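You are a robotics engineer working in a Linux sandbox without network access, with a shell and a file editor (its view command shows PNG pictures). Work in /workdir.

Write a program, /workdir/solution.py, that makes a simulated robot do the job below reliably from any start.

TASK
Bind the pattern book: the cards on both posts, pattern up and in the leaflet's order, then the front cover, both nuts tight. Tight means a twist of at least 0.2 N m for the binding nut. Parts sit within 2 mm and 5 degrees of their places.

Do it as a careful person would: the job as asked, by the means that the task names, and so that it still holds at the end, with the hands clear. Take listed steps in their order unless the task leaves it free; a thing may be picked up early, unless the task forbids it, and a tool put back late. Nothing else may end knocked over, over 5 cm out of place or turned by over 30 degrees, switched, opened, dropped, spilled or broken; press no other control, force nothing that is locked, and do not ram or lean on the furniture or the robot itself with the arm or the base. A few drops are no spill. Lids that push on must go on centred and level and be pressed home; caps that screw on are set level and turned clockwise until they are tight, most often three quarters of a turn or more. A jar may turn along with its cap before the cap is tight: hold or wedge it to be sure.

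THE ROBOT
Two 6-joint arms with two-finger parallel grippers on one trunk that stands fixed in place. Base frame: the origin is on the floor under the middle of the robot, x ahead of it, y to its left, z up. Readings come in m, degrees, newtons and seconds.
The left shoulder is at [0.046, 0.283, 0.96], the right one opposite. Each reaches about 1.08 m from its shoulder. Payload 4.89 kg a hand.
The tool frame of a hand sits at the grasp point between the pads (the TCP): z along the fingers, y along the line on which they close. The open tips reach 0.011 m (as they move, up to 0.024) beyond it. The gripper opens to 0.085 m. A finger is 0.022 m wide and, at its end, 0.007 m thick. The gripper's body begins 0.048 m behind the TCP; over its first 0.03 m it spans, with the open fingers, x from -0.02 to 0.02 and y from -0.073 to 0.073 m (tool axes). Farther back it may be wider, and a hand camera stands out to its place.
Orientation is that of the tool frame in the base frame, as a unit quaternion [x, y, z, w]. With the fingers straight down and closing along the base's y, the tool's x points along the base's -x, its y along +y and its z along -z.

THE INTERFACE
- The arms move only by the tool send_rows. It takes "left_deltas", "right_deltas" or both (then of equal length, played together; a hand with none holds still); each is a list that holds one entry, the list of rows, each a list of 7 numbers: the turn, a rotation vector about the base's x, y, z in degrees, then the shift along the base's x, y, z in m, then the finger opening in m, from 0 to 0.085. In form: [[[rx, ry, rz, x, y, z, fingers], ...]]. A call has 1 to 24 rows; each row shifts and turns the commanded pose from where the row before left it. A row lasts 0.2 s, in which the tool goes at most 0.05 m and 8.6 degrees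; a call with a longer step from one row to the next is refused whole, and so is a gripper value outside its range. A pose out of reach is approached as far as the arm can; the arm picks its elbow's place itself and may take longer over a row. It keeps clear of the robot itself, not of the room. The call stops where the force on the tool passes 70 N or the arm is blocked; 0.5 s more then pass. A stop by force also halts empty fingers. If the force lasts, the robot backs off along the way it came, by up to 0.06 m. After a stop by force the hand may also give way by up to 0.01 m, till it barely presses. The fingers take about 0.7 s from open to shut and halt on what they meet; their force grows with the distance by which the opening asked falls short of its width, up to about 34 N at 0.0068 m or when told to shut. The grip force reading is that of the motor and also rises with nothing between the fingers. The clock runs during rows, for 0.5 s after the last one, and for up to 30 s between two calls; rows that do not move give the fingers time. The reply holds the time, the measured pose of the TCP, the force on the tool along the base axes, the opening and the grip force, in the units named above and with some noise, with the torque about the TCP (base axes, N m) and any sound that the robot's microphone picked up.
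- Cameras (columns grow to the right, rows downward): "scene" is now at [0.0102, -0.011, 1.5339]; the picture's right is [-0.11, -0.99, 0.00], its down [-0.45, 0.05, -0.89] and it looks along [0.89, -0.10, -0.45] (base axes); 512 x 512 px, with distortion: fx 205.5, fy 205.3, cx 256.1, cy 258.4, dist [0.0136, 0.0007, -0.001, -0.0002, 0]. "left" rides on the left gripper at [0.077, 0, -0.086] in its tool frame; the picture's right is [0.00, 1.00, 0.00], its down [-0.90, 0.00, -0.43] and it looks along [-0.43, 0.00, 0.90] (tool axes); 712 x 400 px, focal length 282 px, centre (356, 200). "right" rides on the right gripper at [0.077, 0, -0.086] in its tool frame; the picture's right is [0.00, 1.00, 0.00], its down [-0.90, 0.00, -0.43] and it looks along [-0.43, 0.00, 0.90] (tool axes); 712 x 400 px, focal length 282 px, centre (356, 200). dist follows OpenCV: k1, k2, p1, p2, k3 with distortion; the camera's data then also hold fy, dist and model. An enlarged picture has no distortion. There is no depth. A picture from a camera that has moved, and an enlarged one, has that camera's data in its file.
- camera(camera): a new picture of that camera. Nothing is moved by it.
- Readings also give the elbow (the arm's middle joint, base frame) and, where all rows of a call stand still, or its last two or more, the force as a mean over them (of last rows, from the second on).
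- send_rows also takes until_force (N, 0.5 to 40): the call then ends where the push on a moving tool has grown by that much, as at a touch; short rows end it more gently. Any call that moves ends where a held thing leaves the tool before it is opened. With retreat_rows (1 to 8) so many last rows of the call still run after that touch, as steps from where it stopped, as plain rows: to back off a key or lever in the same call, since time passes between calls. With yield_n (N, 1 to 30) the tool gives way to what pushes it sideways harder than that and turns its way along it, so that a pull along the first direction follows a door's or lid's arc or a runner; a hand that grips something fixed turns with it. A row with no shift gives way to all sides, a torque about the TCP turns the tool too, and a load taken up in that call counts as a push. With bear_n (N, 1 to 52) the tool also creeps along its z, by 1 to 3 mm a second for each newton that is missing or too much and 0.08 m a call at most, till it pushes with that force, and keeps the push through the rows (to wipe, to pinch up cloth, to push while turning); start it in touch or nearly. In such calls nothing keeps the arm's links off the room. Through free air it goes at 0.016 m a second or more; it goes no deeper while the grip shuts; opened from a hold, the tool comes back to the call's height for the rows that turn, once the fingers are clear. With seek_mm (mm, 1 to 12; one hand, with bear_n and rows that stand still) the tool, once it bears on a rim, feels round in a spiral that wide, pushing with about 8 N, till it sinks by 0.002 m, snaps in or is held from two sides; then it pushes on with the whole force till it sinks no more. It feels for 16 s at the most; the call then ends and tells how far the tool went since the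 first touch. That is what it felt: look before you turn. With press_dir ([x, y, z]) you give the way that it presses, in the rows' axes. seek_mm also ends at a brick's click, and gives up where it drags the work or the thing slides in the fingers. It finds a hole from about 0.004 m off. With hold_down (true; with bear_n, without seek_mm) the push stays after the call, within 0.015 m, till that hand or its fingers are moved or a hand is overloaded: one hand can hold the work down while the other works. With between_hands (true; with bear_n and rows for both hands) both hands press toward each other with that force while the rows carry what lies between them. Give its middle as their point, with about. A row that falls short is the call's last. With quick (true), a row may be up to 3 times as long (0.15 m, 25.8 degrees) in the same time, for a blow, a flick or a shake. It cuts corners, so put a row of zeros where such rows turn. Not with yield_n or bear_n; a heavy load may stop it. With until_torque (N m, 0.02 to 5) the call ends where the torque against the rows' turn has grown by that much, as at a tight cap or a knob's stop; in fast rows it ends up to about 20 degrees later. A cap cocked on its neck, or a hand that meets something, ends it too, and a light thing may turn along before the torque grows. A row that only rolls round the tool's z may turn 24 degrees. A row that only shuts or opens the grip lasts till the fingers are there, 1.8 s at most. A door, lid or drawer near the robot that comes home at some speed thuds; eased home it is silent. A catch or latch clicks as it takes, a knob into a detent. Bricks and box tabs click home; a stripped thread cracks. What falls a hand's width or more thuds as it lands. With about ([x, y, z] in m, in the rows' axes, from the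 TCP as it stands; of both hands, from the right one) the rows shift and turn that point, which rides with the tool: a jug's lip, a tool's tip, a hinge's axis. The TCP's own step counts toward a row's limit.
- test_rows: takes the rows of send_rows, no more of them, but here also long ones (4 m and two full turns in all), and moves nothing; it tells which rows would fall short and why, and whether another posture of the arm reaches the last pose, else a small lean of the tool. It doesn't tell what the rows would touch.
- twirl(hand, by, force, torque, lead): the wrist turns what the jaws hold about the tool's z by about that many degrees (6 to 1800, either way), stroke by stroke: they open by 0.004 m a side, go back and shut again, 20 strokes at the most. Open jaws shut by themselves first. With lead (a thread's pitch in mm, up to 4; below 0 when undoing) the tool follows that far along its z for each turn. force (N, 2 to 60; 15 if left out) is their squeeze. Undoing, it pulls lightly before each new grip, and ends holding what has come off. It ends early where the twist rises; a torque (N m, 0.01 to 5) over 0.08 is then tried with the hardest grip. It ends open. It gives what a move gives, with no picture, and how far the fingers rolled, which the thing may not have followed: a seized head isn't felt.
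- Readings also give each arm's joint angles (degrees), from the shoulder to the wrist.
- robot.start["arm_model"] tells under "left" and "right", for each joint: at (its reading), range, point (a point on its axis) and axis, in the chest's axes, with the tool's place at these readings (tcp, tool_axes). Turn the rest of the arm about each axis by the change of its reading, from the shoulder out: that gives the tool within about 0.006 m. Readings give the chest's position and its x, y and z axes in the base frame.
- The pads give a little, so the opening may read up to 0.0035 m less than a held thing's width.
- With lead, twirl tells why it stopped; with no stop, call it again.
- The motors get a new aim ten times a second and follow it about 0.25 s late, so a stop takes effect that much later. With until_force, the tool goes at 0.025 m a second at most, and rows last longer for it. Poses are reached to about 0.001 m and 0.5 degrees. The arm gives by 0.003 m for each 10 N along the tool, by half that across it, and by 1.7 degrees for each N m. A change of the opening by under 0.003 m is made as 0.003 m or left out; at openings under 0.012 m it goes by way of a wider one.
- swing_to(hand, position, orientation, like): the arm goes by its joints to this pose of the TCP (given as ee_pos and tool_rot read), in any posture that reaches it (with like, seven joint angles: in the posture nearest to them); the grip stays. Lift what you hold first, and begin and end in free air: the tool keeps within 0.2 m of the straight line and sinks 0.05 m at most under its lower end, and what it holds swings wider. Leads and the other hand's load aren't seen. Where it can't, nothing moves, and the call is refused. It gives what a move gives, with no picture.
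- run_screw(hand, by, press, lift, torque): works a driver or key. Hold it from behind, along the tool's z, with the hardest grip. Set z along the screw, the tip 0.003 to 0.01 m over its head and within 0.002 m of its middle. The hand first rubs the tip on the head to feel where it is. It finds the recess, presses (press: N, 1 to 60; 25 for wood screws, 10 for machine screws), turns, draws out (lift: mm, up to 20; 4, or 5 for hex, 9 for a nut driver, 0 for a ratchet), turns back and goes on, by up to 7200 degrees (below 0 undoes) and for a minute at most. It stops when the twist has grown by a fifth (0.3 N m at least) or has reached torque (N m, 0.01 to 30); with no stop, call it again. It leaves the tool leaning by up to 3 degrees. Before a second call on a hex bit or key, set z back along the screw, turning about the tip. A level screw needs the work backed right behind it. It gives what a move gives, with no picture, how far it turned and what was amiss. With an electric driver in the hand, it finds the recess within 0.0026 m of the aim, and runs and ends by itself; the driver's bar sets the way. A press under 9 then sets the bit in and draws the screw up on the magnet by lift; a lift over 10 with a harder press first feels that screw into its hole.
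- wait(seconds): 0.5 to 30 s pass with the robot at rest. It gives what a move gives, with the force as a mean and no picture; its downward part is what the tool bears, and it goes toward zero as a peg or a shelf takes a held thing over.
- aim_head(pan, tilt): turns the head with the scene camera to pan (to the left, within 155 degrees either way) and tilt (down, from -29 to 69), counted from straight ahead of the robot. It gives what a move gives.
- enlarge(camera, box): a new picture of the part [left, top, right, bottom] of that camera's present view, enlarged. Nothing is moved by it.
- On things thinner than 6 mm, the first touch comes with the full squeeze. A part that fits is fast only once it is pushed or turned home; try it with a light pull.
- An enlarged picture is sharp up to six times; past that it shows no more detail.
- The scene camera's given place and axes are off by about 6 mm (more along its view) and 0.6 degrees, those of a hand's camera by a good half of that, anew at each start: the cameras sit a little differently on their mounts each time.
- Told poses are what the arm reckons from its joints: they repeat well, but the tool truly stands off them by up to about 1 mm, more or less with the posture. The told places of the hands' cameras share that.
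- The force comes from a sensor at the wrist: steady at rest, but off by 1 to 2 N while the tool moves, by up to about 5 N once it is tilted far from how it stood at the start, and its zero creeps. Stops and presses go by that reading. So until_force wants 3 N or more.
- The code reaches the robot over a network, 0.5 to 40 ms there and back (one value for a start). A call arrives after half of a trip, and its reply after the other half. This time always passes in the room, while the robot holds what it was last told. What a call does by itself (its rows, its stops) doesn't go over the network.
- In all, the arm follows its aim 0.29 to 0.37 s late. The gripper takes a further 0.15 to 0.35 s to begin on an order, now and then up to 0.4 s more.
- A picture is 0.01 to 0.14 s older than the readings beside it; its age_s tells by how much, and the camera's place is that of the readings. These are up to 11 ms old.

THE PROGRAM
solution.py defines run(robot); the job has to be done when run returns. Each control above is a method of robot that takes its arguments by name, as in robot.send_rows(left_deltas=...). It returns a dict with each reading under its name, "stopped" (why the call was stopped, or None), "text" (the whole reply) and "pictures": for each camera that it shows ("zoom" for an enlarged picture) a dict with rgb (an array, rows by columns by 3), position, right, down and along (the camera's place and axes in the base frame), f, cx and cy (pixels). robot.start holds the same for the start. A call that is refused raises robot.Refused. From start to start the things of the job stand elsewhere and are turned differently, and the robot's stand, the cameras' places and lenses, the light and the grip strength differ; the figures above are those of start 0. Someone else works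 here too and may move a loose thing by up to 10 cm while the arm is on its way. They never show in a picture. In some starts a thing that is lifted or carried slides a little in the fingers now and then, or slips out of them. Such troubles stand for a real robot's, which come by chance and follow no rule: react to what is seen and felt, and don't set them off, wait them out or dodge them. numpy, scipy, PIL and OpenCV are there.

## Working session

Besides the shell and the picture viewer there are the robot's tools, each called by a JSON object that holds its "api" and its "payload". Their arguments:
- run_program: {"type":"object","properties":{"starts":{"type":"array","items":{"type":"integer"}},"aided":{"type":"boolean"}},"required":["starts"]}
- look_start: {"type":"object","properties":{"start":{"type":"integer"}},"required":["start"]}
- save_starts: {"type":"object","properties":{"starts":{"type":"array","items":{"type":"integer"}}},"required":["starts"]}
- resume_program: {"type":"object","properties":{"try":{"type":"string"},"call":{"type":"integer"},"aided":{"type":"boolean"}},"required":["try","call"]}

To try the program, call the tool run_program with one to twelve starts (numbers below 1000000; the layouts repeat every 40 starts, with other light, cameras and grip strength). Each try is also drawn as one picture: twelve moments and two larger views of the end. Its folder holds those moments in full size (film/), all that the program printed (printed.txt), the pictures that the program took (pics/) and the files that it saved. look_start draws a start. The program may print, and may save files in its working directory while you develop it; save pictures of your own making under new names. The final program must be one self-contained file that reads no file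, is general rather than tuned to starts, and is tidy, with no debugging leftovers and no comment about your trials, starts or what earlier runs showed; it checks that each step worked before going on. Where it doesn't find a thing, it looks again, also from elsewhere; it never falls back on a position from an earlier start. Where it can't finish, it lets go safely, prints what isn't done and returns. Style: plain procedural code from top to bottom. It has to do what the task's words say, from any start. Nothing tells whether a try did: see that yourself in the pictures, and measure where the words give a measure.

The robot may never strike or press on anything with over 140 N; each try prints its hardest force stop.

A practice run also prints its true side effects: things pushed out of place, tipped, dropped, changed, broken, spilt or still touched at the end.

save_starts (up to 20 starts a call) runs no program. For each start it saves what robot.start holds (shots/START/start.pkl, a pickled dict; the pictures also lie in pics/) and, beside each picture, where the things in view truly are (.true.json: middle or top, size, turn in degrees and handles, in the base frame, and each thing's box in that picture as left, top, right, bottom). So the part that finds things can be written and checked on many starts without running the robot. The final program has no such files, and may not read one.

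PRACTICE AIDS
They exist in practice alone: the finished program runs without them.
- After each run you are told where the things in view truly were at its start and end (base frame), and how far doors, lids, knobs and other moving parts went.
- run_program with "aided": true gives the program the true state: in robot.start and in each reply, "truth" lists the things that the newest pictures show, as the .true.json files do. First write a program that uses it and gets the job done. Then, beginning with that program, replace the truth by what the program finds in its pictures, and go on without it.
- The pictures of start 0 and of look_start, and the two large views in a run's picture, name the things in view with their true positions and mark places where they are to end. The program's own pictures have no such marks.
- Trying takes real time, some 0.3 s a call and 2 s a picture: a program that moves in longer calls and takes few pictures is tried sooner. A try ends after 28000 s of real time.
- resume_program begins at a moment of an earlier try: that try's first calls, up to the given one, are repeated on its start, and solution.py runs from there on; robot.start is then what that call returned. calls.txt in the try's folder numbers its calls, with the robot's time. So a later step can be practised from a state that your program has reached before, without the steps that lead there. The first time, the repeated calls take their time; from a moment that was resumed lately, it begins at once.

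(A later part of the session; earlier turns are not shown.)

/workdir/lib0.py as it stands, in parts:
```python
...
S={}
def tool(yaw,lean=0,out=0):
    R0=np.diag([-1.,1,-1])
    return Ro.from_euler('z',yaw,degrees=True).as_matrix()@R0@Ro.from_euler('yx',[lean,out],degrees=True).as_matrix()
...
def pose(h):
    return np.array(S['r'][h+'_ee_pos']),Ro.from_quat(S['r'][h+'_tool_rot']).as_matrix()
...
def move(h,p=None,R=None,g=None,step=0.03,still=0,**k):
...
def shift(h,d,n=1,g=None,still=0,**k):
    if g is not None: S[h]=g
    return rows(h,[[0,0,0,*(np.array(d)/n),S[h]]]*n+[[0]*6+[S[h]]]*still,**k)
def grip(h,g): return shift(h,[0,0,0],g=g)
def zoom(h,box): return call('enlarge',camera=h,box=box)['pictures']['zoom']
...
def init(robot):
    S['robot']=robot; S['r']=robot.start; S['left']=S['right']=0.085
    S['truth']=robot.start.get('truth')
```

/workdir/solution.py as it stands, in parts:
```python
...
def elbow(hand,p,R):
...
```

{"api": "run_program", "payload": {"starts": [0,16,21,3], "aided": true}}

```text
start 0: the program ran to its end; ended at 87 s after 62 calls; force stops 0; side effects: none; picture: runs/008_start0/film.png
truly, at the start (base frame, m): black pattern card middle [0.831, -0.185, 0.762], turned -90.0 degrees; purple pattern card middle [0.931, 0.305, 0.762], turned -90.0 degrees; blue pattern card middle [0.931, -0.345, 0.762], turned -90.0 degrees; green pattern card middle [0.831, 0.145, 0.762], turned -90.0 degrees; yellow pattern card middle [0.931, -0.185, 0.762], turned -90.0 degrees; orange pattern card middle [0.831, 0.305, 0.762], turned -90.0 degrees; red pattern card middle [0.931, 0.145, 0.762], turned -90.0 degrees; front cover middle [0.831, -0.345, 0.763], turned -90.0 degrees; binding nut middle [0.806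, 0.02, 0.76], turned -90.0 degrees; binding nut middle [0.806, -0.06, 0.76], turned -90.0 degrees
truly, at the end (base frame, m): black pattern card middle [0.831, -0.185, 0.762], turned -90.0 degrees; purple pattern card middle [0.931, 0.305, 0.762], turned -90.0 degrees; blue pattern card middle [0.931, -0.345, 0.762], turned -90.0 degrees; green pattern card middle [0.831, 0.145, 0.762], turned -90.0 degrees; yellow pattern card middle [0.931, -0.185, 0.762], turned -90.0 degrees; orange pattern card middle [0.831, 0.305, 0.762], turned -90.0 degrees; red pattern card middle [0.931, 0.145, 0.762], turned -90.0 degrees; front cover middle [0.831, -0.345, 0.763], turned -90.0 degrees; binding nut middle [0.806, 0.02, 0.76], turned -90.0 degrees; binding nut middle [0.806, -0.06, 0.76], turned -90.0 degrees
F [-0.1, 1.2, 1.5] M [-0.24, -0.02, 0.02] gap 0.0852 0.1 el 22.6
view 0.037 t 19.6 [0.8803 0.148  0.9171] rv [  0.13  -0.13 -90.16] F [0.1, 0.2, 0.2] M [-0.03, 0.01, 0.01] gap 0.0852 0.0 el 35.1
view 0.077 t 21.1 [0.8808 0.2074 0.911 ] rv [-16.88 -17.14 -88.75] F [0.3, -0.3, -0.2] M [0.03, 0.06, -0.03] gap 0.0852 0.0 el 50.3
margin 0.05 [0.899 0.2   0.84 ]
    27.8 [-1.2  0.3  0.1] [-0.08  0.24 -0.  ] 40.7
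    28.7 [-0.2  0.3  0.2] [-0.08 -0.24 -0.  ] 41.2
    29.6 [-0.   0.3  0.4] [-0.08  0.08 -0.  ] 40.3
    30.4 [-0.2 -0.7 -0.6] [-0.08  0.24 -0.  ] 40.2
    31.3 [0.6 0.4 0.1] [ 0.41 -0.24 -0.  ] 40.6
    32.1 [-0.4  0.4  0.5] [-0.08 -0.24 -0.  ] 41.2
   d 33.8 [-0.   0.3 -9.5] [-0.08 -0.24 -0.  ] 41.7
   d 35.5 [ -0.2   0.2 -20.3] [-0.08 -0.24 -0.  ] 42.3
   d 37.1 [ -0.4   0.2 -29.5] [-0.08 -0.24 -0.  ] 42.7
margin 0.008 [0.9425 0.2    0.84  ]
    39.2 [-0.4  0.2  0.4] [-0.16 -0.   -0.  ] 16.4
    40.1 [-0.6  0.2  0.4] [-0.16 -0.   -0.  ] 16.6
    41.0 [ 0.6  0.4 -0.5] [ 0.32  0.   -0.  ] 15.2
    41.8 [ 0.5 -0.8  0.4] [-0.16 -0.   -0.  ] 15.4
    42.7 [-0.4  0.3 -0.4] [-0.16 -0.   -0.  ] 16.7
    43.5 [-0.4  0.1 -0.2] [ 0.49  0.   -0.  ] 16.2
   d 45.2 [-0.1  0.  -9.9] [ 0.49  0.   -0.  ] 17.2
   d 46.9 [ -0.4   0.2 -20.4] [ 0.49  0.   -0.  ] 18.6
   d 48.5 [ -0.5   0.1 -29.8] [ 0.41  0.08 -0.  ] 19.5
margin 0.004 [0.9465 0.2    0.84  ]
    50.5 [-0.   0.1 -0.1] [-0.16 -0.   -0.  ] 12.3
    51.3 [-0.   0.1  0.3] [-0.16 -0.   -0.  ] 12.2
    52.2 [-0.   0.1  0.4] [-0.16 -0.   -0.  ] 12.2
    53.0 [-0.   0.   0.4] [ 0.41 -0.08 -0.  ] 11.5
    53.9 [-0.4  0.  -1. ] [-0.16 -0.   -0.  ] 12.4
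    54.8 [ 0.6 -0.2  0.3] [-0.16 -0.   -0.  ] 10.9
   d 56.4 [ 0.4 -0.1 -9.7] [-0.16 -0.   -0.  ] 13.3
   d 58.1 [  0.2   0.  -19. ] [-0.16 -0.   -0.  ] 14.9
   d 59.7 [  0.1   0.  -29.4] [-0.16 -0.   -0.  ] 16.2
view 0.040 t 67.3 [ 0.8927 -0.1996  0.9168] rv [-0.11  0.11  0.  ] F [-0.1, 0.3, -0.2] M [-0.04, -0.02, -0.01] gap 0.0852 0.0 el 36.0
view 0.048 t 70.6 [ 0.881  -0.1886  0.9185] rv [ 0.13  0.13 89.84] F [0.3, 0.0, 0.3] M [0.0, 0.02, 0.01] gap 0.0852 0.0 el 39.3
view 0.081 t 72.1 [ 0.8808 -0.247   0.9108] rv [ 17.14 -17.4   88.79] F [-0.7, -0.2, 1.3] M [-0.02, -0.11, -0.03] gap 0.0852 0.1 el 51.8
view 0.054 t 78.8 [ 0.8811 -0.212   0.9174] rv [ -0.    -0.13 -90.16] F [-0.1, -0.1, 0.2] M [0.01, -0.02, 0.01] gap 0.0852 0.0 el 42.0
view 0.014 t 80.6 [ 0.8758 -0.1529  0.9105] rv [-17.52 -17.39 -88.6 ] F [0.3, 0.4, 0.4] M [-0.05, 0.02, -0.04] gap 0.0852 0.0 el 21.0

start 16: the program ran to its end; ended at 88 s after 62 calls; force stops 0; side effects: none; picture: runs/008_start16/film.png
truly, at the start (base frame, m): black pattern card middle [0.731, -0.035, 0.762], turned -90.0 degrees; purple pattern card middle [0.831, 0.455, 0.762], turned -90.0 degrees; blue pattern card middle [0.831, -0.195, 0.762], turned -90.0 degrees; green pattern card middle [0.731, 0.295, 0.762], turned -90.0 degrees; yellow pattern card middle [0.831, -0.035, 0.762], turned -90.0 degrees; orange pattern card middle [0.731, 0.455, 0.762], turned -90.0 degrees; red pattern card middle [0.831, 0.295, 0.762], turned -90.0 degrees; front cover middle [0.731, -0.195, 0.763], turned -90.0 degrees; binding nut middle [0.706, 0.17, 0.76], turned -90.0 degrees; binding nut middle [0.695, 0.076, 0.76], turned 175.0 degrees; back cover middle [0.801, 0.13, 0.783], turned -90.0 degrees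; kit board middle [0.781, 0.13, 0.752], turned -90.0 degrees
truly, at the end (base frame, m): black pattern card middle [0.731, -0.035, 0.762], turned -90.0 degrees; purple pattern card middle [0.831, 0.455, 0.762], turned -90.0 degrees; blue pattern card middle [0.831, -0.195, 0.762], turned -90.0 degrees; green pattern card middle [0.731, 0.295, 0.762], turned -90.0 degrees; yellow pattern card middle [0.831, -0.035, 0.762], turned -90.0 degrees; orange pattern card middle [0.731, 0.455, 0.762], turned -90.0 degrees; red pattern card middle [0.831, 0.295, 0.762], turned -90.0 degrees; front cover middle [0.731, -0.195, 0.763], turned -90.0 degrees; binding nut middle [0.706, 0.17, 0.76], turned -90.0 degrees; binding nut middle [0.695, 0.076, 0.76], turned 175.0 degrees
 -17.01  88.9 ] F [-0.1, 1.0, -0.4] M [-0.1, -0.01, 0.03] gap 0.0852 0.1 el 68.5
view 0.167 t 20.6 [0.7807 0.2985 0.9167] rv [  0.13  -0.25 -90.16] F [0.0, -0.3, 0.2] M [0.03, -0.03, 0.01] gap 0.0852 0.0 el 74.9
view 0.180 t 22.1 [0.7813 0.3569 0.9113] rv [-17.   -17.   -88.58] F [-0.5, 0.0, 1.4] M [0.08, -0.08, 0.01] gap 0.0852 0.0 el 77.6
margin 0.05 [0.899 0.2   0.84 ]
    28.8 [-0.7  0.4 -0.8] [ 0.24  0.24 -0.  ] 40.4
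    29.7 [0.1 0.8 0.2] [ 0.16 -0.32  0.16] 40.9
    30.9 [-0.3 -0.3  0.5] [-0.16 -0.   -0.4 ] 40.7
    31.7 [ 0.6 -0.4 -0.5] [-0.24 -0.08  0.16] 40.4
    32.6 [-0.3  0.8  0.8] [ 0.24 -0.08  0.16] 40.6
    33.5 [-0.3 -0.4 -0.5] [-0.08 -0.08 -0.32] 40.8
   d 35.1 [  0.3  -0.7 -10.4] [-0.16 -0.   -0.16] 41.0
   d 36.8 [  0.1  -0.6 -20.5] [-0.16 -0.   -0.16] 41.6
   d 38.5 [ -0.   -0.6 -30.7] [-0.16 -0.   -0.16] 42.2
margin 0.008 [0.9425 0.2    0.84  ]
    40.6 [0.1 0.4 1. ] [-0.16 -0.   -0.16] 16.2
    41.5 [ 0.2  0.6 -0.5] [-0.08  0.08  0.32] 16.1
    42.4 [ 0.4 -0.5 -0.2] [ 0.49  0.   -0.16] 15.3
    43.2 [-0.8 -0.3  0.6] [-0.08  0.08 -0.16] 16.7
    44.1 [ 0.4  0.5 -0.9] [-0.16 -0.    0.32] 16.1
    45.0 [ 0.3 -0.7  0.2] [-0.16 -0.   -0.16] 15.7
   d 46.6 [ 0.3 -0.5 -9.5] [-0.16 -0.   -0.16] 17.2
   d 48.3 [ -0.   -0.7 -19.7] [-0.16 -0.   -0.16] 18.6
   d 50.0 [ -0.1  -0.6 -29.2] [-0.16 -0.   -0.16] 19.6
margin 0.004 [0.9465 0.2    0.84  ]
    51.9 [-0.6  0.5  0.4] [-0.16 -0.   -0.16] 12.7
    52.8 [0.5 0.1 0.1] [0.32 0.   0.32] 10.7
    53.6 [-0.5  0.5  0.4] [-0.08  0.08 -0.16] 12.5
    54.6 [ 0.5 -0.8 -0.1] [-0.08  0.08 -0.16] 10.8
    55.5 [-0.6  0.3  0. ] [-0.16 -0.    0.32] 12.4
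    56.3 [0.5 0.1 0.1] [ 0.32  0.   -0.16] 10.4
   d 58.0 [  0.2   0.  -10.7] [ 0.32  0.   -0.16] 12.7
   d 59.7 [  0.1   0.1 -20.3] [ 0.32  0.   -0.16] 14.2
   d 61.4 [  0.3   0.  -30.2] [ 0.32  0.   -0.16] 15.4
view 0.079 t 68.8 [ 0.7925 -0.0505  0.9167] rv [-0.11  0.11  0.  ] F [0.0, -0.8, 0.8] M [0.11, -0.02, 0.01] gap 0.0852 0.1 el 51.1
view 0.084 t 72.1 [ 0.7812 -0.0376  0.9177] rv [ 0.  0. 90.] F [0.1, -0.2, 0.0] M [0.02, 0.01, 0.0] gap 0.0852 0.0 el 52.5
view 0.149 t 73.6 [ 0.781  -0.097   0.9112] rv [ 17.28 -17.4   88.94] F [-0.8, 0.4, -0.4] M [-0.04, -0.08, -0.05] gap 0.0852 0.1 el 70.4
view 0.095 t 80.3 [ 0.7814 -0.062   0.9175] rv [  0.13   0.13 -90.16] F [0.2, -0.3, 0.0] M [0.06, 0.01, 0.01] gap 0.0852 0.0 el 55.9
view 0.020 t 81.8 [ 0.7811 -0.003   0.9113] rv [-17.39 -17.26 -88.62] F [0.8, -0.5, 0.9] M [0.11, 0.09, -0.03] gap 0.0852 0.0 el 25.4

start 21: the program ran to its end; ended at 90 s after 62 calls; force stops 0; side effects: none; picture: runs/008_start21/film.png
truly, at the start (base frame, m): black pattern card middle [0.831, -0.185, 0.762], turned -90.0 degrees; purple pattern card middle [0.931, 0.305, 0.762], turned -90.0 degrees; blue pattern card middle [0.931, -0.345, 0.762], turned -90.0 degrees; green pattern card middle [0.831, 0.145, 0.762], turned -90.0 degrees; yellow pattern card middle [0.931, -0.185, 0.762], turned -90.0 degrees; orange pattern card middle [0.831, 0.305, 0.762], turned -90.0 degrees; red pattern card middle [0.931, 0.145, 0.762], turned -90.0 degrees; front cover middle [0.831, -0.345, 0.763], turned -90.0 degrees; binding nut middle [0.806, 0.02, 0.76], turned -90.0 degrees; binding nut middle [0.806, -0.06, 0.76], turned -90.0 degrees; back cover middle [0.901, -0.02, 0.783], turned -90.0 degrees; kit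 board middle [0.881, -0.02, 0.752], turned -90.0 degrees
truly, at the end (base frame, m): black pattern card middle [0.831, -0.185, 0.762], turned -90.0 degrees; purple pattern card middle [0.931, 0.305, 0.762], turned -90.0 degrees; blue pattern card middle [0.931, -0.345, 0.762], turned -90.0 degrees; green pattern card middle [0.831, 0.145, 0.762], turned -90.0 degrees; yellow pattern card middle [0.931, -0.185, 0.762], turned -90.0 degrees; orange pattern card middle [0.831, 0.305, 0.762], turned -90.0 degrees; red pattern card middle [0.931, 0.145, 0.762], turned -90.0 degrees; front cover middle [0.831, -0.345, 0.763], turned -90.0 degrees; binding nut middle [0.806, 0.02, 0.76], turned -90.0 degrees; binding nut middle [0.806, -0.06, 0.76], turned -90.0 degrees
rv [ 17.39 -17.39  88.61] F [0.4, 0.3, -0.4] M [-0.01, 0.05, -0.01] gap 0.0853 0.0 el 22.0
view 0.037 t 21.6 [0.8814 0.1477 0.9177] rv [ -0.25  -0.25 -90.  ] F [-0.4, -0.2, -0.2] M [0.04, -0.08, -0.01] gap 0.0853 0.2 el 34.5
view 0.077 t 23.1 [0.881  0.2071 0.9102] rv [-17.01 -17.39 -88.88] F [-0.7, -0.4, 0.8] M [0.09, -0.14, 0.04] gap 0.0853 0.0 el 50.4
margin 0.05 [0.899 0.2   0.84 ]
    29.8 [ 0.1 -0.1 -0.5] [ 0.16  0.   -0.32] 40.3
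    30.6 [ 0.4 -0.2  0.7] [-0.24  0.41  0.16] 39.7
    31.4 [-0.4 -0.3 -0.2] [ 0.32 -0.16 -0.4 ] 41.0
    32.3 [ 0.4 -0.1  0. ] [-0.24 -0.24  0.08] 40.8
    33.1 [-0.5 -0.2 -0.1] [-0.16  0.16  0.08] 40.3
    33.9 [0.4 0.8 0.2] [0.32 0.32 0.16] 39.8
   d 35.6 [ 0.8  0.6 -9.5] [0.24 0.24 0.16] 40.3
   d 37.2 [  0.4   0.4 -20. ] [0.24 0.24 0.16] 40.9
   d 38.8 [  0.5   0.3 -30.3] [0.32 0.32 0.16] 41.5
margin 0.008 [0.9425 0.2    0.84  ]
    40.9 [-0.   0.2  1.3] [-0.16 -0.    0.08] 16.0
    41.7 [ 0.3  0.3 -0.7] [-0.16 -0.    0.08] 16.4
    42.6 [ 0.1 -0.9  0. ] [ 0.32  0.   -0.4 ] 15.5
    43.4 [-0.   0.6  0.3] [-0.16 -0.    0.16] 16.3
    44.2 [-0.   0.5  0.2] [-0.16 -0.    0.16] 16.3
    45.1 [ 0.1 -0.9 -1. ] [0.4  0.08 0.08] 15.7
   d 46.7 [ -0.2  -0.7 -10.5] [0.32 0.   0.08] 17.2
   d 48.3 [ -0.2  -0.8 -20.2] [0.32 0.   0.08] 18.5
   d 50.0 [ -0.6  -0.8 -30.4] [0.32 0.   0.08] 19.6
margin 0.004 [0.9465 0.2    0.84  ]
    51.8 [-0.4  0.1 -0.2] [-0.16 -0.   -0.4 ] 12.8
    52.8 [ 0.3 -0.2  0.7] [0.32 0.   0.16] 10.9
    53.6 [ 0.3  0.3 -0.5] [-0.16 -0.    0.08] 11.8
    54.6 [-0.8  0.1  0.2] [-0.16 -0.    0.08] 13.1
    55.4 [ 0.3 -0.2 -0.3] [ 0.32  0.   -0.4 ] 11.4
    56.2 [ 0.2  0.  -0.3] [-0.16 -0.    0.16] 12.1
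   d 57.9 [ 0.1 -0.1 -9.4] [-0.16 -0.    0.16] 13.9
   d 59.5 [ -0.5  -0.1 -19.7] [-0.16 -0.    0.16] 15.6
   d 61.1 [ -0.3   0.2 -29.9] [-0.16 -0.    0.16] 16.9
view 0.040 t 70.0 [ 0.8932 -0.2005  0.9183] rv [0. 0. 0.] F [-0.7, -0.2, -0.3] M [0.0, -0.13, -0.02] gap 0.0853 0.0 el 35.8
view 0.048 t 74.1 [ 0.8823 -0.187   0.9166] rv [ 0.13  0.   89.84] F [0.0, 0.2, 0.8] M [-0.03, -0.01, -0.01] gap 0.0853 0.0 el 38.9
view 0.081 t 75.6 [ 0.8806 -0.2469  0.9112] rv [ 17.15 -17.15  88.81] F [-0.7, 1.5, 1.3] M [-0.31, -0.09, -0.06] gap 0.0853 0.0 el 51.7
view 0.054 t 82.3 [ 0.8808 -0.2121  0.9179] rv [ -0.    -0.   -90.16] F [-1.2, -0.4, -0.3] M [0.05, -0.2, 0.01] gap 0.0853 0.0 el 42.1
view 0.014 t 83.8 [ 0.8755 -0.1526  0.9115] rv [-17.01 -17.01 -88.75] F [0.3, -1.7, -1.4] M [0.12, 0.04, -0.01] gap 0.0853 0.1 el 21.9

start 3: the program ran to its end; ended at 89 s after 62 calls; force stops 0; side effects: none; picture: runs/008_start3/film.png
truly, at the start (base frame, m): black pattern card middle [0.831, -0.085, 0.762], turned -90.0 degrees; purple pattern card middle [0.931, 0.405, 0.762], turned -90.0 degrees; blue pattern card middle [0.931, -0.245, 0.762], turned -90.0 degrees; green pattern card middle [0.831, 0.245, 0.762], turned -90.0 degrees; yellow pattern card middle [0.931, -0.085, 0.762], turned -90.0 degrees; orange pattern card middle [0.831, 0.405, 0.762], turned -90.0 degrees; red pattern card middle [0.931, 0.245, 0.762], turned -90.0 degrees; front cover middle [0.831, -0.245, 0.763], turned -90.0 degrees; binding nut middle [0.812, 0.133, 0.76], turned -117.0 degrees; binding nut middle [0.823, 0.032, 0.76], turned -13.0 degrees; kit board middle [0.881, 0.08, 0.752], turned -90.0 degrees
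truly, at the end (base frame, m): black pattern card middle [0.831, -0.085, 0.762], turned -90.0 degrees; purple pattern card middle [0.931, 0.405, 0.762], turned -90.0 degrees; blue pattern card middle [0.931, -0.245, 0.762], turned -90.0 degrees; green pattern card middle [0.831, 0.245, 0.762], turned -90.0 degrees; yellow pattern card middle [0.931, -0.085, 0.762], turned -90.0 degrees; orange pattern card middle [0.831, 0.405, 0.762], turned -90.0 degrees; red pattern card middle [0.931, 0.245, 0.762], turned -90.0 degrees; front cover middle [0.831, -0.245, 0.763], turned -90.0 degrees; binding nut middle [0.812, 0.133, 0.76], turned -117.0 degrees; binding nut middle [0.823, 0.032, 0.76], turned -13.0 degrees
.39  88.63] F [-1.2, -1.4, 0.4] M [0.15, -0.16, -0.04] gap 0.0853 0.1 el 32.7
view 0.062 t 20.2 [0.8809 0.2485 0.9176] rv [ -0.13  -0.13 -89.84] F [-0.5, -0.2, 0.0] M [0.02, -0.06, -0.03] gap 0.0853 0.2 el 45.2
view 0.084 t 21.8 [0.8807 0.3075 0.9111] rv [-17.26 -17.26 -88.47] F [1.2, 1.3, -0.1] M [-0.16, 0.17, -0.16] gap 0.0853 0.0 el 52.4
margin 0.05 [0.899 0.2   0.84 ]
    28.6 [ 0.2  0.4 -0.6] [ 0.08 -0.24 -0.16] 40.7
    29.4 [-0.2  0.5  0.4] [ 0.   -0.16 -0.  ] 40.8
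    30.2 [-0.  -0.6 -0.5] [-0.    0.32 -0.  ] 39.8
    31.0 [-0.   0.2  0.4] [ 0.   -0.16 -0.08] 40.8
    31.8 [ 0.3  0.3 -0.4] [0.16 0.32 0.4 ] 39.9
    32.8 [-0.1 -0.7  0.4] [-0.24 -0.24 -0.16] 40.8
   d 34.4 [ 0.1 -0.7 -9.2] [-0.41 -0.24 -0.16] 41.6
   d 36.0 [ -0.2  -0.7 -19.7] [-0.41 -0.24 -0.16] 42.1
   d 37.6 [ -0.1  -0.7 -29.7] [-0.41 -0.24 -0.16] 42.6
margin 0.008 [0.9425 0.2    0.84  ]
    39.6 [-0.4  0.2  1.2] [ 0.   -0.16 -0.16] 17.3
    40.5 [ 0.7  0.5 -0.5] [ 0.08  0.24 -0.16] 14.2
    41.3 [-0.6 -0.9 -0.5] [ 0.08 -0.24 -0.08] 17.4
    42.1 [0.5 0.1 0.4] [-0.    0.32  0.49] 14.2
    42.9 [-0.6  0.2 -0.3] [ 0.08 -0.08 -0.08] 17.4
    43.7 [0.4 0.2 0.1] [ 0.   -0.16 -0.08] 16.6
   d 45.4 [  0.4   0.  -10. ] [ 0.   -0.16 -0.08] 18.0
   d 47.0 [  0.6   0.3 -20. ] [ 0.   -0.16 -0.08] 19.1
   d 48.6 [  0.1   0.4 -30.2] [ 0.   -0.16 -0.08] 20.2
margin 0.004 [0.9465 0.2    0.84  ]
    50.5 [ 0.1  0.1 -0.4] [ 0.   -0.16 -0.  ] 12.9
    51.4 [ 0.3  0.1 -0.3] [-0.    0.32 -0.  ] 9.5
    52.2 [-0.2  0.1 -0.2] [ 0.   -0.16 -0.  ] 13.0
    53.1 [-0.3  0.2  0.1] [ 0.   -0.16 -0.  ] 13.3
    53.9 [-0.2 -1.3  0.6] [-0.    0.32 -0.  ] 9.9
    54.7 [0.4 1.3 0. ] [ 0.   -0.16 -0.16] 12.4
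   d 56.3 [ 0.4  1.1 -9.9] [ 0.   -0.16 -0.16] 14.3
   d 57.9 [  0.1   1.2 -20. ] [ 0.   -0.16 -0.16] 15.9
   d 59.5 [  0.2   1.2 -29.9] [ 0.   -0.16 -0.16] 17.1
view 0.014 t 67.9 [ 0.8877 -0.1     0.9187] rv [-0.11  0.11 -0.23] F [0.0, -0.2, -0.1] M [0.03, 0.0, 0.0] gap 0.0853 0.0 el 21.1
view 0.016 t 71.2 [ 0.8812 -0.0888  0.9177] rv [ 0.13  0.13 90.16] F [0.4, -0.3, 0.0] M [0.05, 0.05, 0.03] gap 0.0853 0.0 el 22.4
view 0.067 t 73.5 [ 0.8814 -0.1455  0.9092] rv [ 17.28 -17.41  89.11] F [0.1, 0.5, 0.8] M [-0.07, 0.0, 0.03] gap 0.0853 0.0 el 46.6
view 0.025 t 80.2 [ 0.8812 -0.1124  0.917 ] rv [  0.13   0.   -89.68] F [0.3, -0.9, -0.5] M [0.14, 0.05, 0.02] gap 0.0853 0.0 el 28.5
view 0.015 t 81.6 [ 0.8208 -0.0525  0.9113] rv [-17.02 -17.4  -88.8 ] F [1.1, -1.1, -2.2] M [0.01, 0.17, -0.06] gap 0.0853 0.0 el 22.5
```

```bash
cd /workdir; ls runs; cut -c1-150 runs/008_start0/printed.txt
```

```text
002_start1
004_start1
005_start1
006_start1
007_start1
008_start0
008_start16
008_start21
008_start3
view 0.029 t 7.8 [0.8932 0.1605 0.9182] rv [0.   0.11 0.  ] F [0.0, 0.8, 1.1] M [-0.12, 0.03, 0.0] gap 0.0852 0.1 el 30.4
view 0.044 t 11.1 [0.882  0.1722 0.9173] rv [ 0.13  0.13 89.84] F [0.6, -0.2, 0.5] M [0.02, 0.1, -0.01] gap 0.0852 0.1 el 37.2
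view 0.014 t 12.8 [0.8553 0.1127 0.9109] rv [ 17.14 -17.65  88.77] F [-0.1, 1.2, 1.5] M [-0.24, -0.02, 0.02] gap 0.0852 0.1 el 22.6
view 0.037 t 19.6 [0.8803 0.148  0.9171] rv [  0.13  -0.13 -90.16] F [0.1, 0.2, 0.2] M [-0.03, 0.01, 0.01] gap 0.0852 0.0 el 35.1
view 0.077 t 21.1 [0.8808 0.2074 0.911 ] rv [-16.88 -17.14 -88.75] F [0.3, -0.3, -0.2] M [0.03, 0.06, -0.03] gap 0.0852 0.0 el 50.3
margin 0.05 [0.899 0.2   0.84 ]
    27.8 [-1.2  0.3  0.1] [-0.08  0.24 -0.  ] 40.7
    28.7 [-0.2  0.3  0.2] [-0.08 -0.24 -0.  ] 41.2
    29.6 [-0.   0.3  0.4] [-0.08  0.08 -0.  ] 40.3
    30.4 [-0.2 -0.7 -0.6] [-0.08  0.24 -0.  ] 40.2
    31.3 [0.6 0.4 0.1] [ 0.41 -0.24 -0.  ] 40.6
    32.1 [-0.4  0.4  0.5] [-0.08 -0.24 -0.  ] 41.2
   d 33.8 [-0.   0.3 -9.5] [-0.08 -0.24 -0.  ] 41.7
   d 35.5 [ -0.2   0.2 -20.3] [-0.08 -0.24 -0.  ] 42.3
   d 37.1 [ -0.4   0.2 -29.5] [-0.08 -0.24 -0.  ] 42.7
margin 0.008 [0.9425 0.2    0.84  ]
    39.2 [-0.4  0.2  0.4] [-0.16 -0.   -0.  ] 16.4
    40.1 [-0.6  0.2  0.4] [-0.16 -0.   -0.  ] 16.6
    41.0 [ 0.6  0.4 -0.5] [ 0.32  0.   -0.  ] 15.2
    41.8 [ 0.5 -0.8  0.4] [-0.16 -0.   -0.  ] 15.4
    42.7 [-0.4  0.3 -0.4] [-0.16 -0.   -0.  ] 16.7
    43.5 [-0.4  0.1 -0.2] [ 0.49  0.   -0.  ] 16.2
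   d 45.2 [-0.1  0.  -9.9] [ 0.49  0.   -0.  ] 17.2
   d 46.9 [ -0.4   0.2 -20.4] [ 0.49  0.   -0.  ] 18.6
   d 48.5 [ -0.5   0.1 -29.8] [ 0.41  0.08 -0.  ] 19.5
margin 0.004 [0.9465 0.2    0.84  ]
    50.5 [-0.   0.1 -0.1] [-0.16 -0.   -0.  ] 12.3
    51.3 [-0.   0.1  0.3] [-0.16 -0.   -0.  ] 12.2
    52.2 [-0.   0.1  0.4] [-0.16 -0.   -0.  ] 12.2
    53.0 [-0.   0.   0.4] [ 0.41 -0.08 -0.  ] 11.5
    53.9 [-0.4  0.  -1. ] [-0.16 -0.   -0.  ] 12.4
    54.8 [ 0.6 -0.2  0.3] [-0.16 -0.   -0.  ] 10.9
   d 56.4 [ 0.4 -0.1 -9.7] [-0.16 -0.   -0.  ] 13.3
   d 58.1 [  0.2   0.  -19. ] [-0.16 -0.   -0.  ] 14.9
   d 59.7 [  0.1   0.  -29.4] [-0.16 -0.   -0.  ] 16.2
view 0.040 t 67.3 [ 0.8927 -0.1996  0.9168] rv [-0.11  0.11  0.  ] F [-0.1, 0.3, -0.2] M [-0.04, -0.02, -0.01] gap 0.0852 0.0 el 36.0
view 0.048 t 70.6 [ 0.881  -0.1886  0.9185] rv [ 0.13  0.13 89.84] F [0.3, 0.0, 0.3] M [0.0, 0.02, 0.01] gap 0.0852 0.0 el 39.3
view 0.081 t 72.1 [ 0.8808 -0.247   0.9108] rv [ 17.14 -17.4   88.79] F [-0.7, -0.2, 1.3] M [-0.02, -0.11, -0.03] gap 0.0852 0.1 el 51.8
view 0.054 t 78.8 [ 0.8811 -0.212   0.9174] rv [ -0.    -0.13 -90.16] F [-0.1, -0.1, 0.2] M [0.01, -0.02, 0.01] gap 0.0852 0.0 el 42.0
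view 0.014 t 80.6 [ 0.8758 -0.1529  0.9105] rv [-17.52 -17.39 -88.6 ] F [0.3, 0.4, 0.4] M [-0.05, 0.02, -0.04] gap 0.0852 0.0 el 21.0
```

```bash
cd /workdir; ls runs/008_start16/pics/*.png | xargs -n1 basename | tr '\n' ' '; python3 - <<'EOF'
import cv2,glob,numpy as np
rows=[]
for s in (16,21):
    fs=sorted(glob.glob(f'runs/008_start{s}/pics/*.png'))[3:]
    z=[cv2.resize(cv2.imread(f),(400,400),interpolation=cv2.INTER_AREA) for f in fs[:3]]
    h=[cv2.resize(cv2.imread(f),(400,225),interpolation=cv2.INTER_AREA) for f in (fs[3],fs[5],fs[9])]
    rows+= [np.hstack(z),np.hstack(h)]
cv2.imwrite('pics/m.png',np.vstack(rows))
EOF
```

```text
000_left.png 000_right.png 000_scene.png 004_scene.png 005_zoom.png 006_zoom.png 008_left.png 011_left.png 013_left.png 017_left.png 019_left.png 060_right.png 063_right.png 065_right.png 069_right.png 071_right.png 
```

View /workdir/pics/m.png

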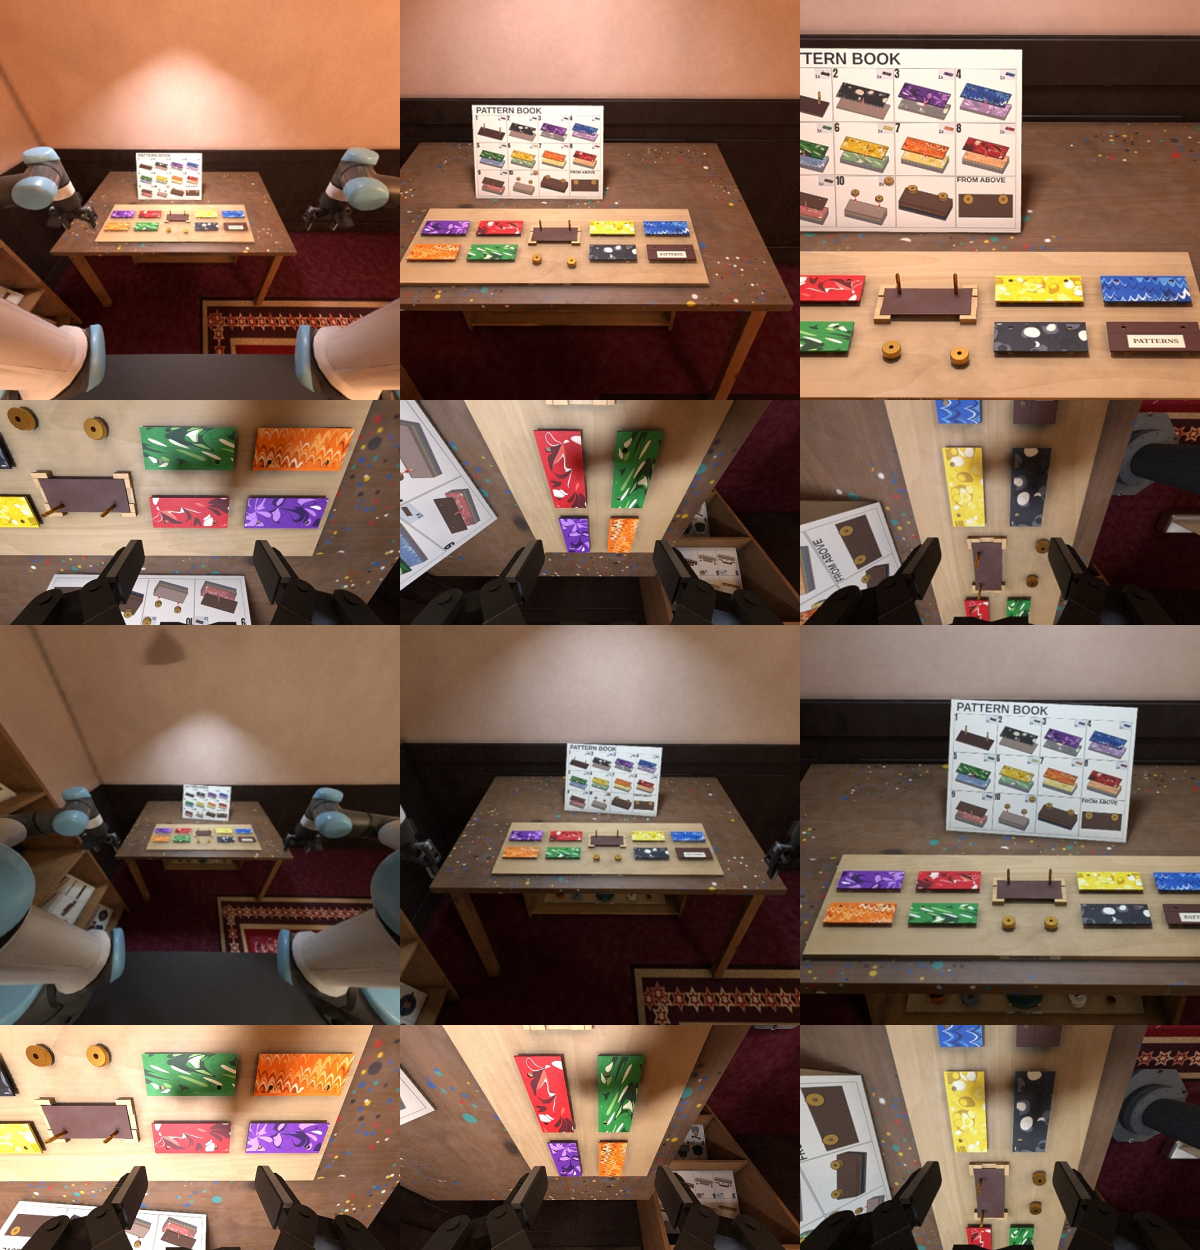

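```bash
cd /workdir; cat > exp.py <<'EOF'
LOG=open('log.txt','w')
SEEN={}
def log(*a): print(*a,file=LOG,flush=True)
_call=call
def call(name,**k):
    r=getattr(S['robot'],name)(**k)
    if 'left_ee_pos' in r: S['r']=r
    if r.get('stopped'): log('   stopped:',r['stopped'][:150])
    if 'sound' in r['text'] or 'heard' in r['text']: log('   ',r['text'].split('head pan')[-1])
    for t in r.get('truth') or []:
        key=t['name']
        if 'nut' in key:
            ks=[k for k in SEEN if 'nut' in k]
            d=[np.linalg.norm(np.array(SEEN[k]['centre'])-t['centre']) for k in ks]
            n=[x for x in r['truth'] if 'nut' in x['name']]
            key='nut%d'%n.index(t) if len(n)==2 else ks[int(np.argmin(d))] if ks else 'nut0'
        if key in SEEN and (np.abs(np.array(SEEN[key]['centre'])-t['centre']).max()>0.0015 or abs(SEEN[key]['tilt']-t['tilt'])>1):
            h=S.get('hand','left')
            log('      t',S['r']['time'],key,t['centre'],t['yaw'],t['tilt'],'rel',((np.array(t['centre'])-pose(h)[0])*1000).round(0),'gap',S['r'][h+'_finger_gap'])
            SEEN[key]=t
        SEEN.setdefault(key,t)
    return r
def show(h,tag=''):
    p,R=pose(h); r=S['r']
    log(tag,'t',r['time'],p,'F',r[h+'_wrist_force'],'M',r[h+'_moment'],'gap',r[h+'_finger_gap'],r[h+'_grip_force'],'el',r[h+'_joint angles'][3])
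def tip(g): return 0.024-0.0569+np.sqrt(0.0572**2-(g/2-0.006)**2)
def Rz(a): return Ro.from_euler('z',a,degrees=True).as_matrix()
def fine(h,p,R):
    move(h,p,R)
    for i in range(4):
        q,Q=pose(h)
        if np.abs(q-p)[:2].max()<0.0005: break
        move(h,q+0.6*(p-q),Q)
def grasp(c,yaw,h,flip,lean,e):
    R=Rz(yaw)@tool(flip,lean)
    t=c+Rz(yaw)@[e,0,-(0.009-0.011*np.sin(np.radians(abs(lean))))]
    return t-tip(0.056)*R[:,2],R
def plan(c,yaw,goal,gyaw,hands):
    best=None
    for h in hands:
        flip=180 if h=='right' else 0
        for lean in range(-25,26,5):
            for e in (-.02,-.01,0,.01,.02):
                m=min(elbow(h,*grasp(x,y,h,flip,lean,e)) for x,y in ((c,yaw),(c+[0,0,.06],yaw),(goal,gyaw),(np.array([*goal[:2],0.826]),gyaw)))
                cost=abs(lean)+400*abs(e)-m
                if m>0.005 and (best is None or cost<best[0]): best=(cost,h,flip,lean,e)
    return best
def use(h,b):
    o='left' if h=='right' else 'right'
    if S.get('hand')==o:
        move(o,[0.6,0.45 if o=='left' else -0.45,0.92],step=0.045)
    S['hand']=h
def carry(nm,goal,pl,b,release):
    _,h,flip,lean,e=pl
    use(h,b)
    t=SEEN[nm]; c=np.array([*t['centre'][:2],t['foot_top_z'][1]])
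    p,R=grasp(c,t['yaw'],h,flip,lean,e)
    log(nm,pl)
    move(h,p+[-0.01,0,0.07],R,g=0.066,step=0.045)
    call('camera',camera=h)
    if SEEN[nm] is not t and np.abs(np.array(SEEN[nm]['centre'])-t['centre']).max()>0.002: log('MOVED'); return False
    fine(h,p+[0,0,0.02],R)
    move(h,p,R,step=0.003,until_force=4)
    grip(h,0.052); show(h,' gripped')
    for i in range(3): shift(h,[0,0,0.02],n=1)
    q,R=grasp(np.array([*goal[:2],0.826]),-90,h,flip,lean,e)
    p=pose(h)[0]
    for i in range(4):
        move(h,p+(q-p)*(i+1)/4,R)
        if S['r'][h+'_finger_gap']<0.054: log('LOST'); call('camera',camera=h); return False
    q,R=grasp(np.array([*goal[:2],0.812]),-90,h,flip,lean,e)
    fine(h,q,R)
    q,R=grasp(np.array([*goal[:2],release]),-90,h,flip,lean,e)
    move(h,q,R,step=0.003,until_force=6); show(h,' down')
    grip(h,0.066)
    shift(h,[0,0,0.05],n=3)
    return True
def nut(key,post,b):
    best=None
    for h in ('left','right'):
        s=1 if h=='left' else -1
        rad=np.degrees(np.arctan2(post[1]-0.42*s,post[0]-0.06))
        for lean in (0,10,15,20,25):
            m=min(elbow(h,np.array([*post,0.795])-0.024*tool(rad+a,-lean)[:,2],tool(rad+a,-lean)) for a in (-50,0,50))
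            if m>0.006 and (best is None or lean-m<best[0]): best=(lean-m,h,lean,rad)
    log(key,best)
    _,h,lean,rad=best
    use(h,b)
    up=0.002+0.011*np.sin(np.radians(lean))
    def at(xy,z,a):
        R=tool(rad+a,-lean); return np.array([*xy,z+up])-0.024*R[:,2],R
    p,R=at(SEEN[key]['centre'][:2],0.753,0)
    move(h,p+[0,0,0.08],R,g=0.04,step=0.045)
    call('camera',camera=h)
    p,R=at(SEEN[key]['centre'][:2],0.753,0)
    fine(h,p+[0,0,0.025],R)
    move(h,p,R,step=0.003,until_force=4)
    grip(h,0.022); show(h,' gripped')
    for i in range(3): shift(h,[0,0,0.022],n=1)
    p=pose(h)[0]; q,R=at(post,0.818,0)
    for i in range(3):
        move(h,p+(q-p)*(i+1)/3,R)
        if S['r'][h+'_finger_gap']<0.024: log('LOST'); call('camera',camera=h); return False
    fine(h,*at(post,0.809,0))
    zoom(h,[276,190,436,280])
    shift(h,[0,0,-0.018],n=18,until_force=3); show(h,' touch')
    z=(pose(h)[0]+0.024*pose(h)[1][:,2])[2]-up
    log('  z',z)
    a=0; total=0
    for k in range(30):
        n=int((a+50)/7)+1; prev=at(post,z,a); rr=[]
        for i in range(n):
            cur=at(post,z-(a+50)/360*0.001*(i+1)/n,a-(a+50)*(i+1)/n)
            rr.append([0,0,-(a+50)/n,*(cur[0]-prev[0]),S[h]]); prev=cur
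        R0=pose(h)[1]
        r=rows(h,rr,until_torque=0.15)
        did=-Ro.from_matrix(pose(h)[1]@R0.T).as_rotvec(degrees=True)[2]; total+=did; z=max(0.7903,z-did/360*0.001)
        show(h,'  stroke %d %.0f'%(k,total))
        if r['stopped']:
            grip(h,0)
            for i in range(12):
                prev=at(post,z,a-did); did+=3; cur=at(post,z,a-did)
                rows(h,[[0,0,-3,*(cur[0]-prev[0]),0],[0]*7,[0]*7]); show(h,'  tight')
                if S['r'][h+'_moment'][2]>0.28 or a-did<-55: break
            if S['r'][h+'_moment'][2]>0.28: break
        grip(h,0.036); a=50
        move(h,*at(post,z,a)); move(h,*at(post,z,a))
        grip(h,0.022)
    zoom(h,[276,190,436,280])
    grip(h,0.04); shift(h,[0,0,0.04],n=2)
    return True
def run(robot):
    init(robot)
    move('left',[0.5,0.45,1.0],step=0.045); move('right',[0.5,-0.45,1.0],step=0.045)
    call('aim_head',pan=0,tilt=38); call('enlarge',camera='scene',box=[128,128,384,384])
    k=np.array(SEEN['black pattern card']['centre']); b=k+[0.07,0.165,0]; k[2]=0.764
    top=0.765
    for nm in ['black','purple','blue','green','yellow','orange','red','front']:
        nm=[x for x in SEEN if x.startswith(nm)][0]
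        th=SEEN[nm]['size'][2]
        for attempt in range(4):
            t=SEEN[nm]; c=np.array([*t['centre'][:2],t['foot_top_z'][1]])
            goal=np.array([b[0],b[1],top+th])
            pl=plan(c,t['yaw'],goal,-90,['left','right'])
            if t['tilt']>2 or c[2]<0.762: log('GIVE UP',t); call('enlarge',camera='scene',box=[186,180,316,310]); return
            if pl is None:
                pl=plan(c,t['yaw'],k,-90,['left','right'])
                carry(nm,k,pl,b,0.7645+th-0.003)
            elif carry(nm,goal,pl,b,top+0.0105): break
        top+=th
    for key,s in (('nut0',1),('nut1',-1)):
        for attempt in range(2):
            if nut(key,b[:2]+[0.016,0.042*s],b): break
EOF
cat lib0.py elb.txt exp.py > solution.py
```

```text
(no output)
```

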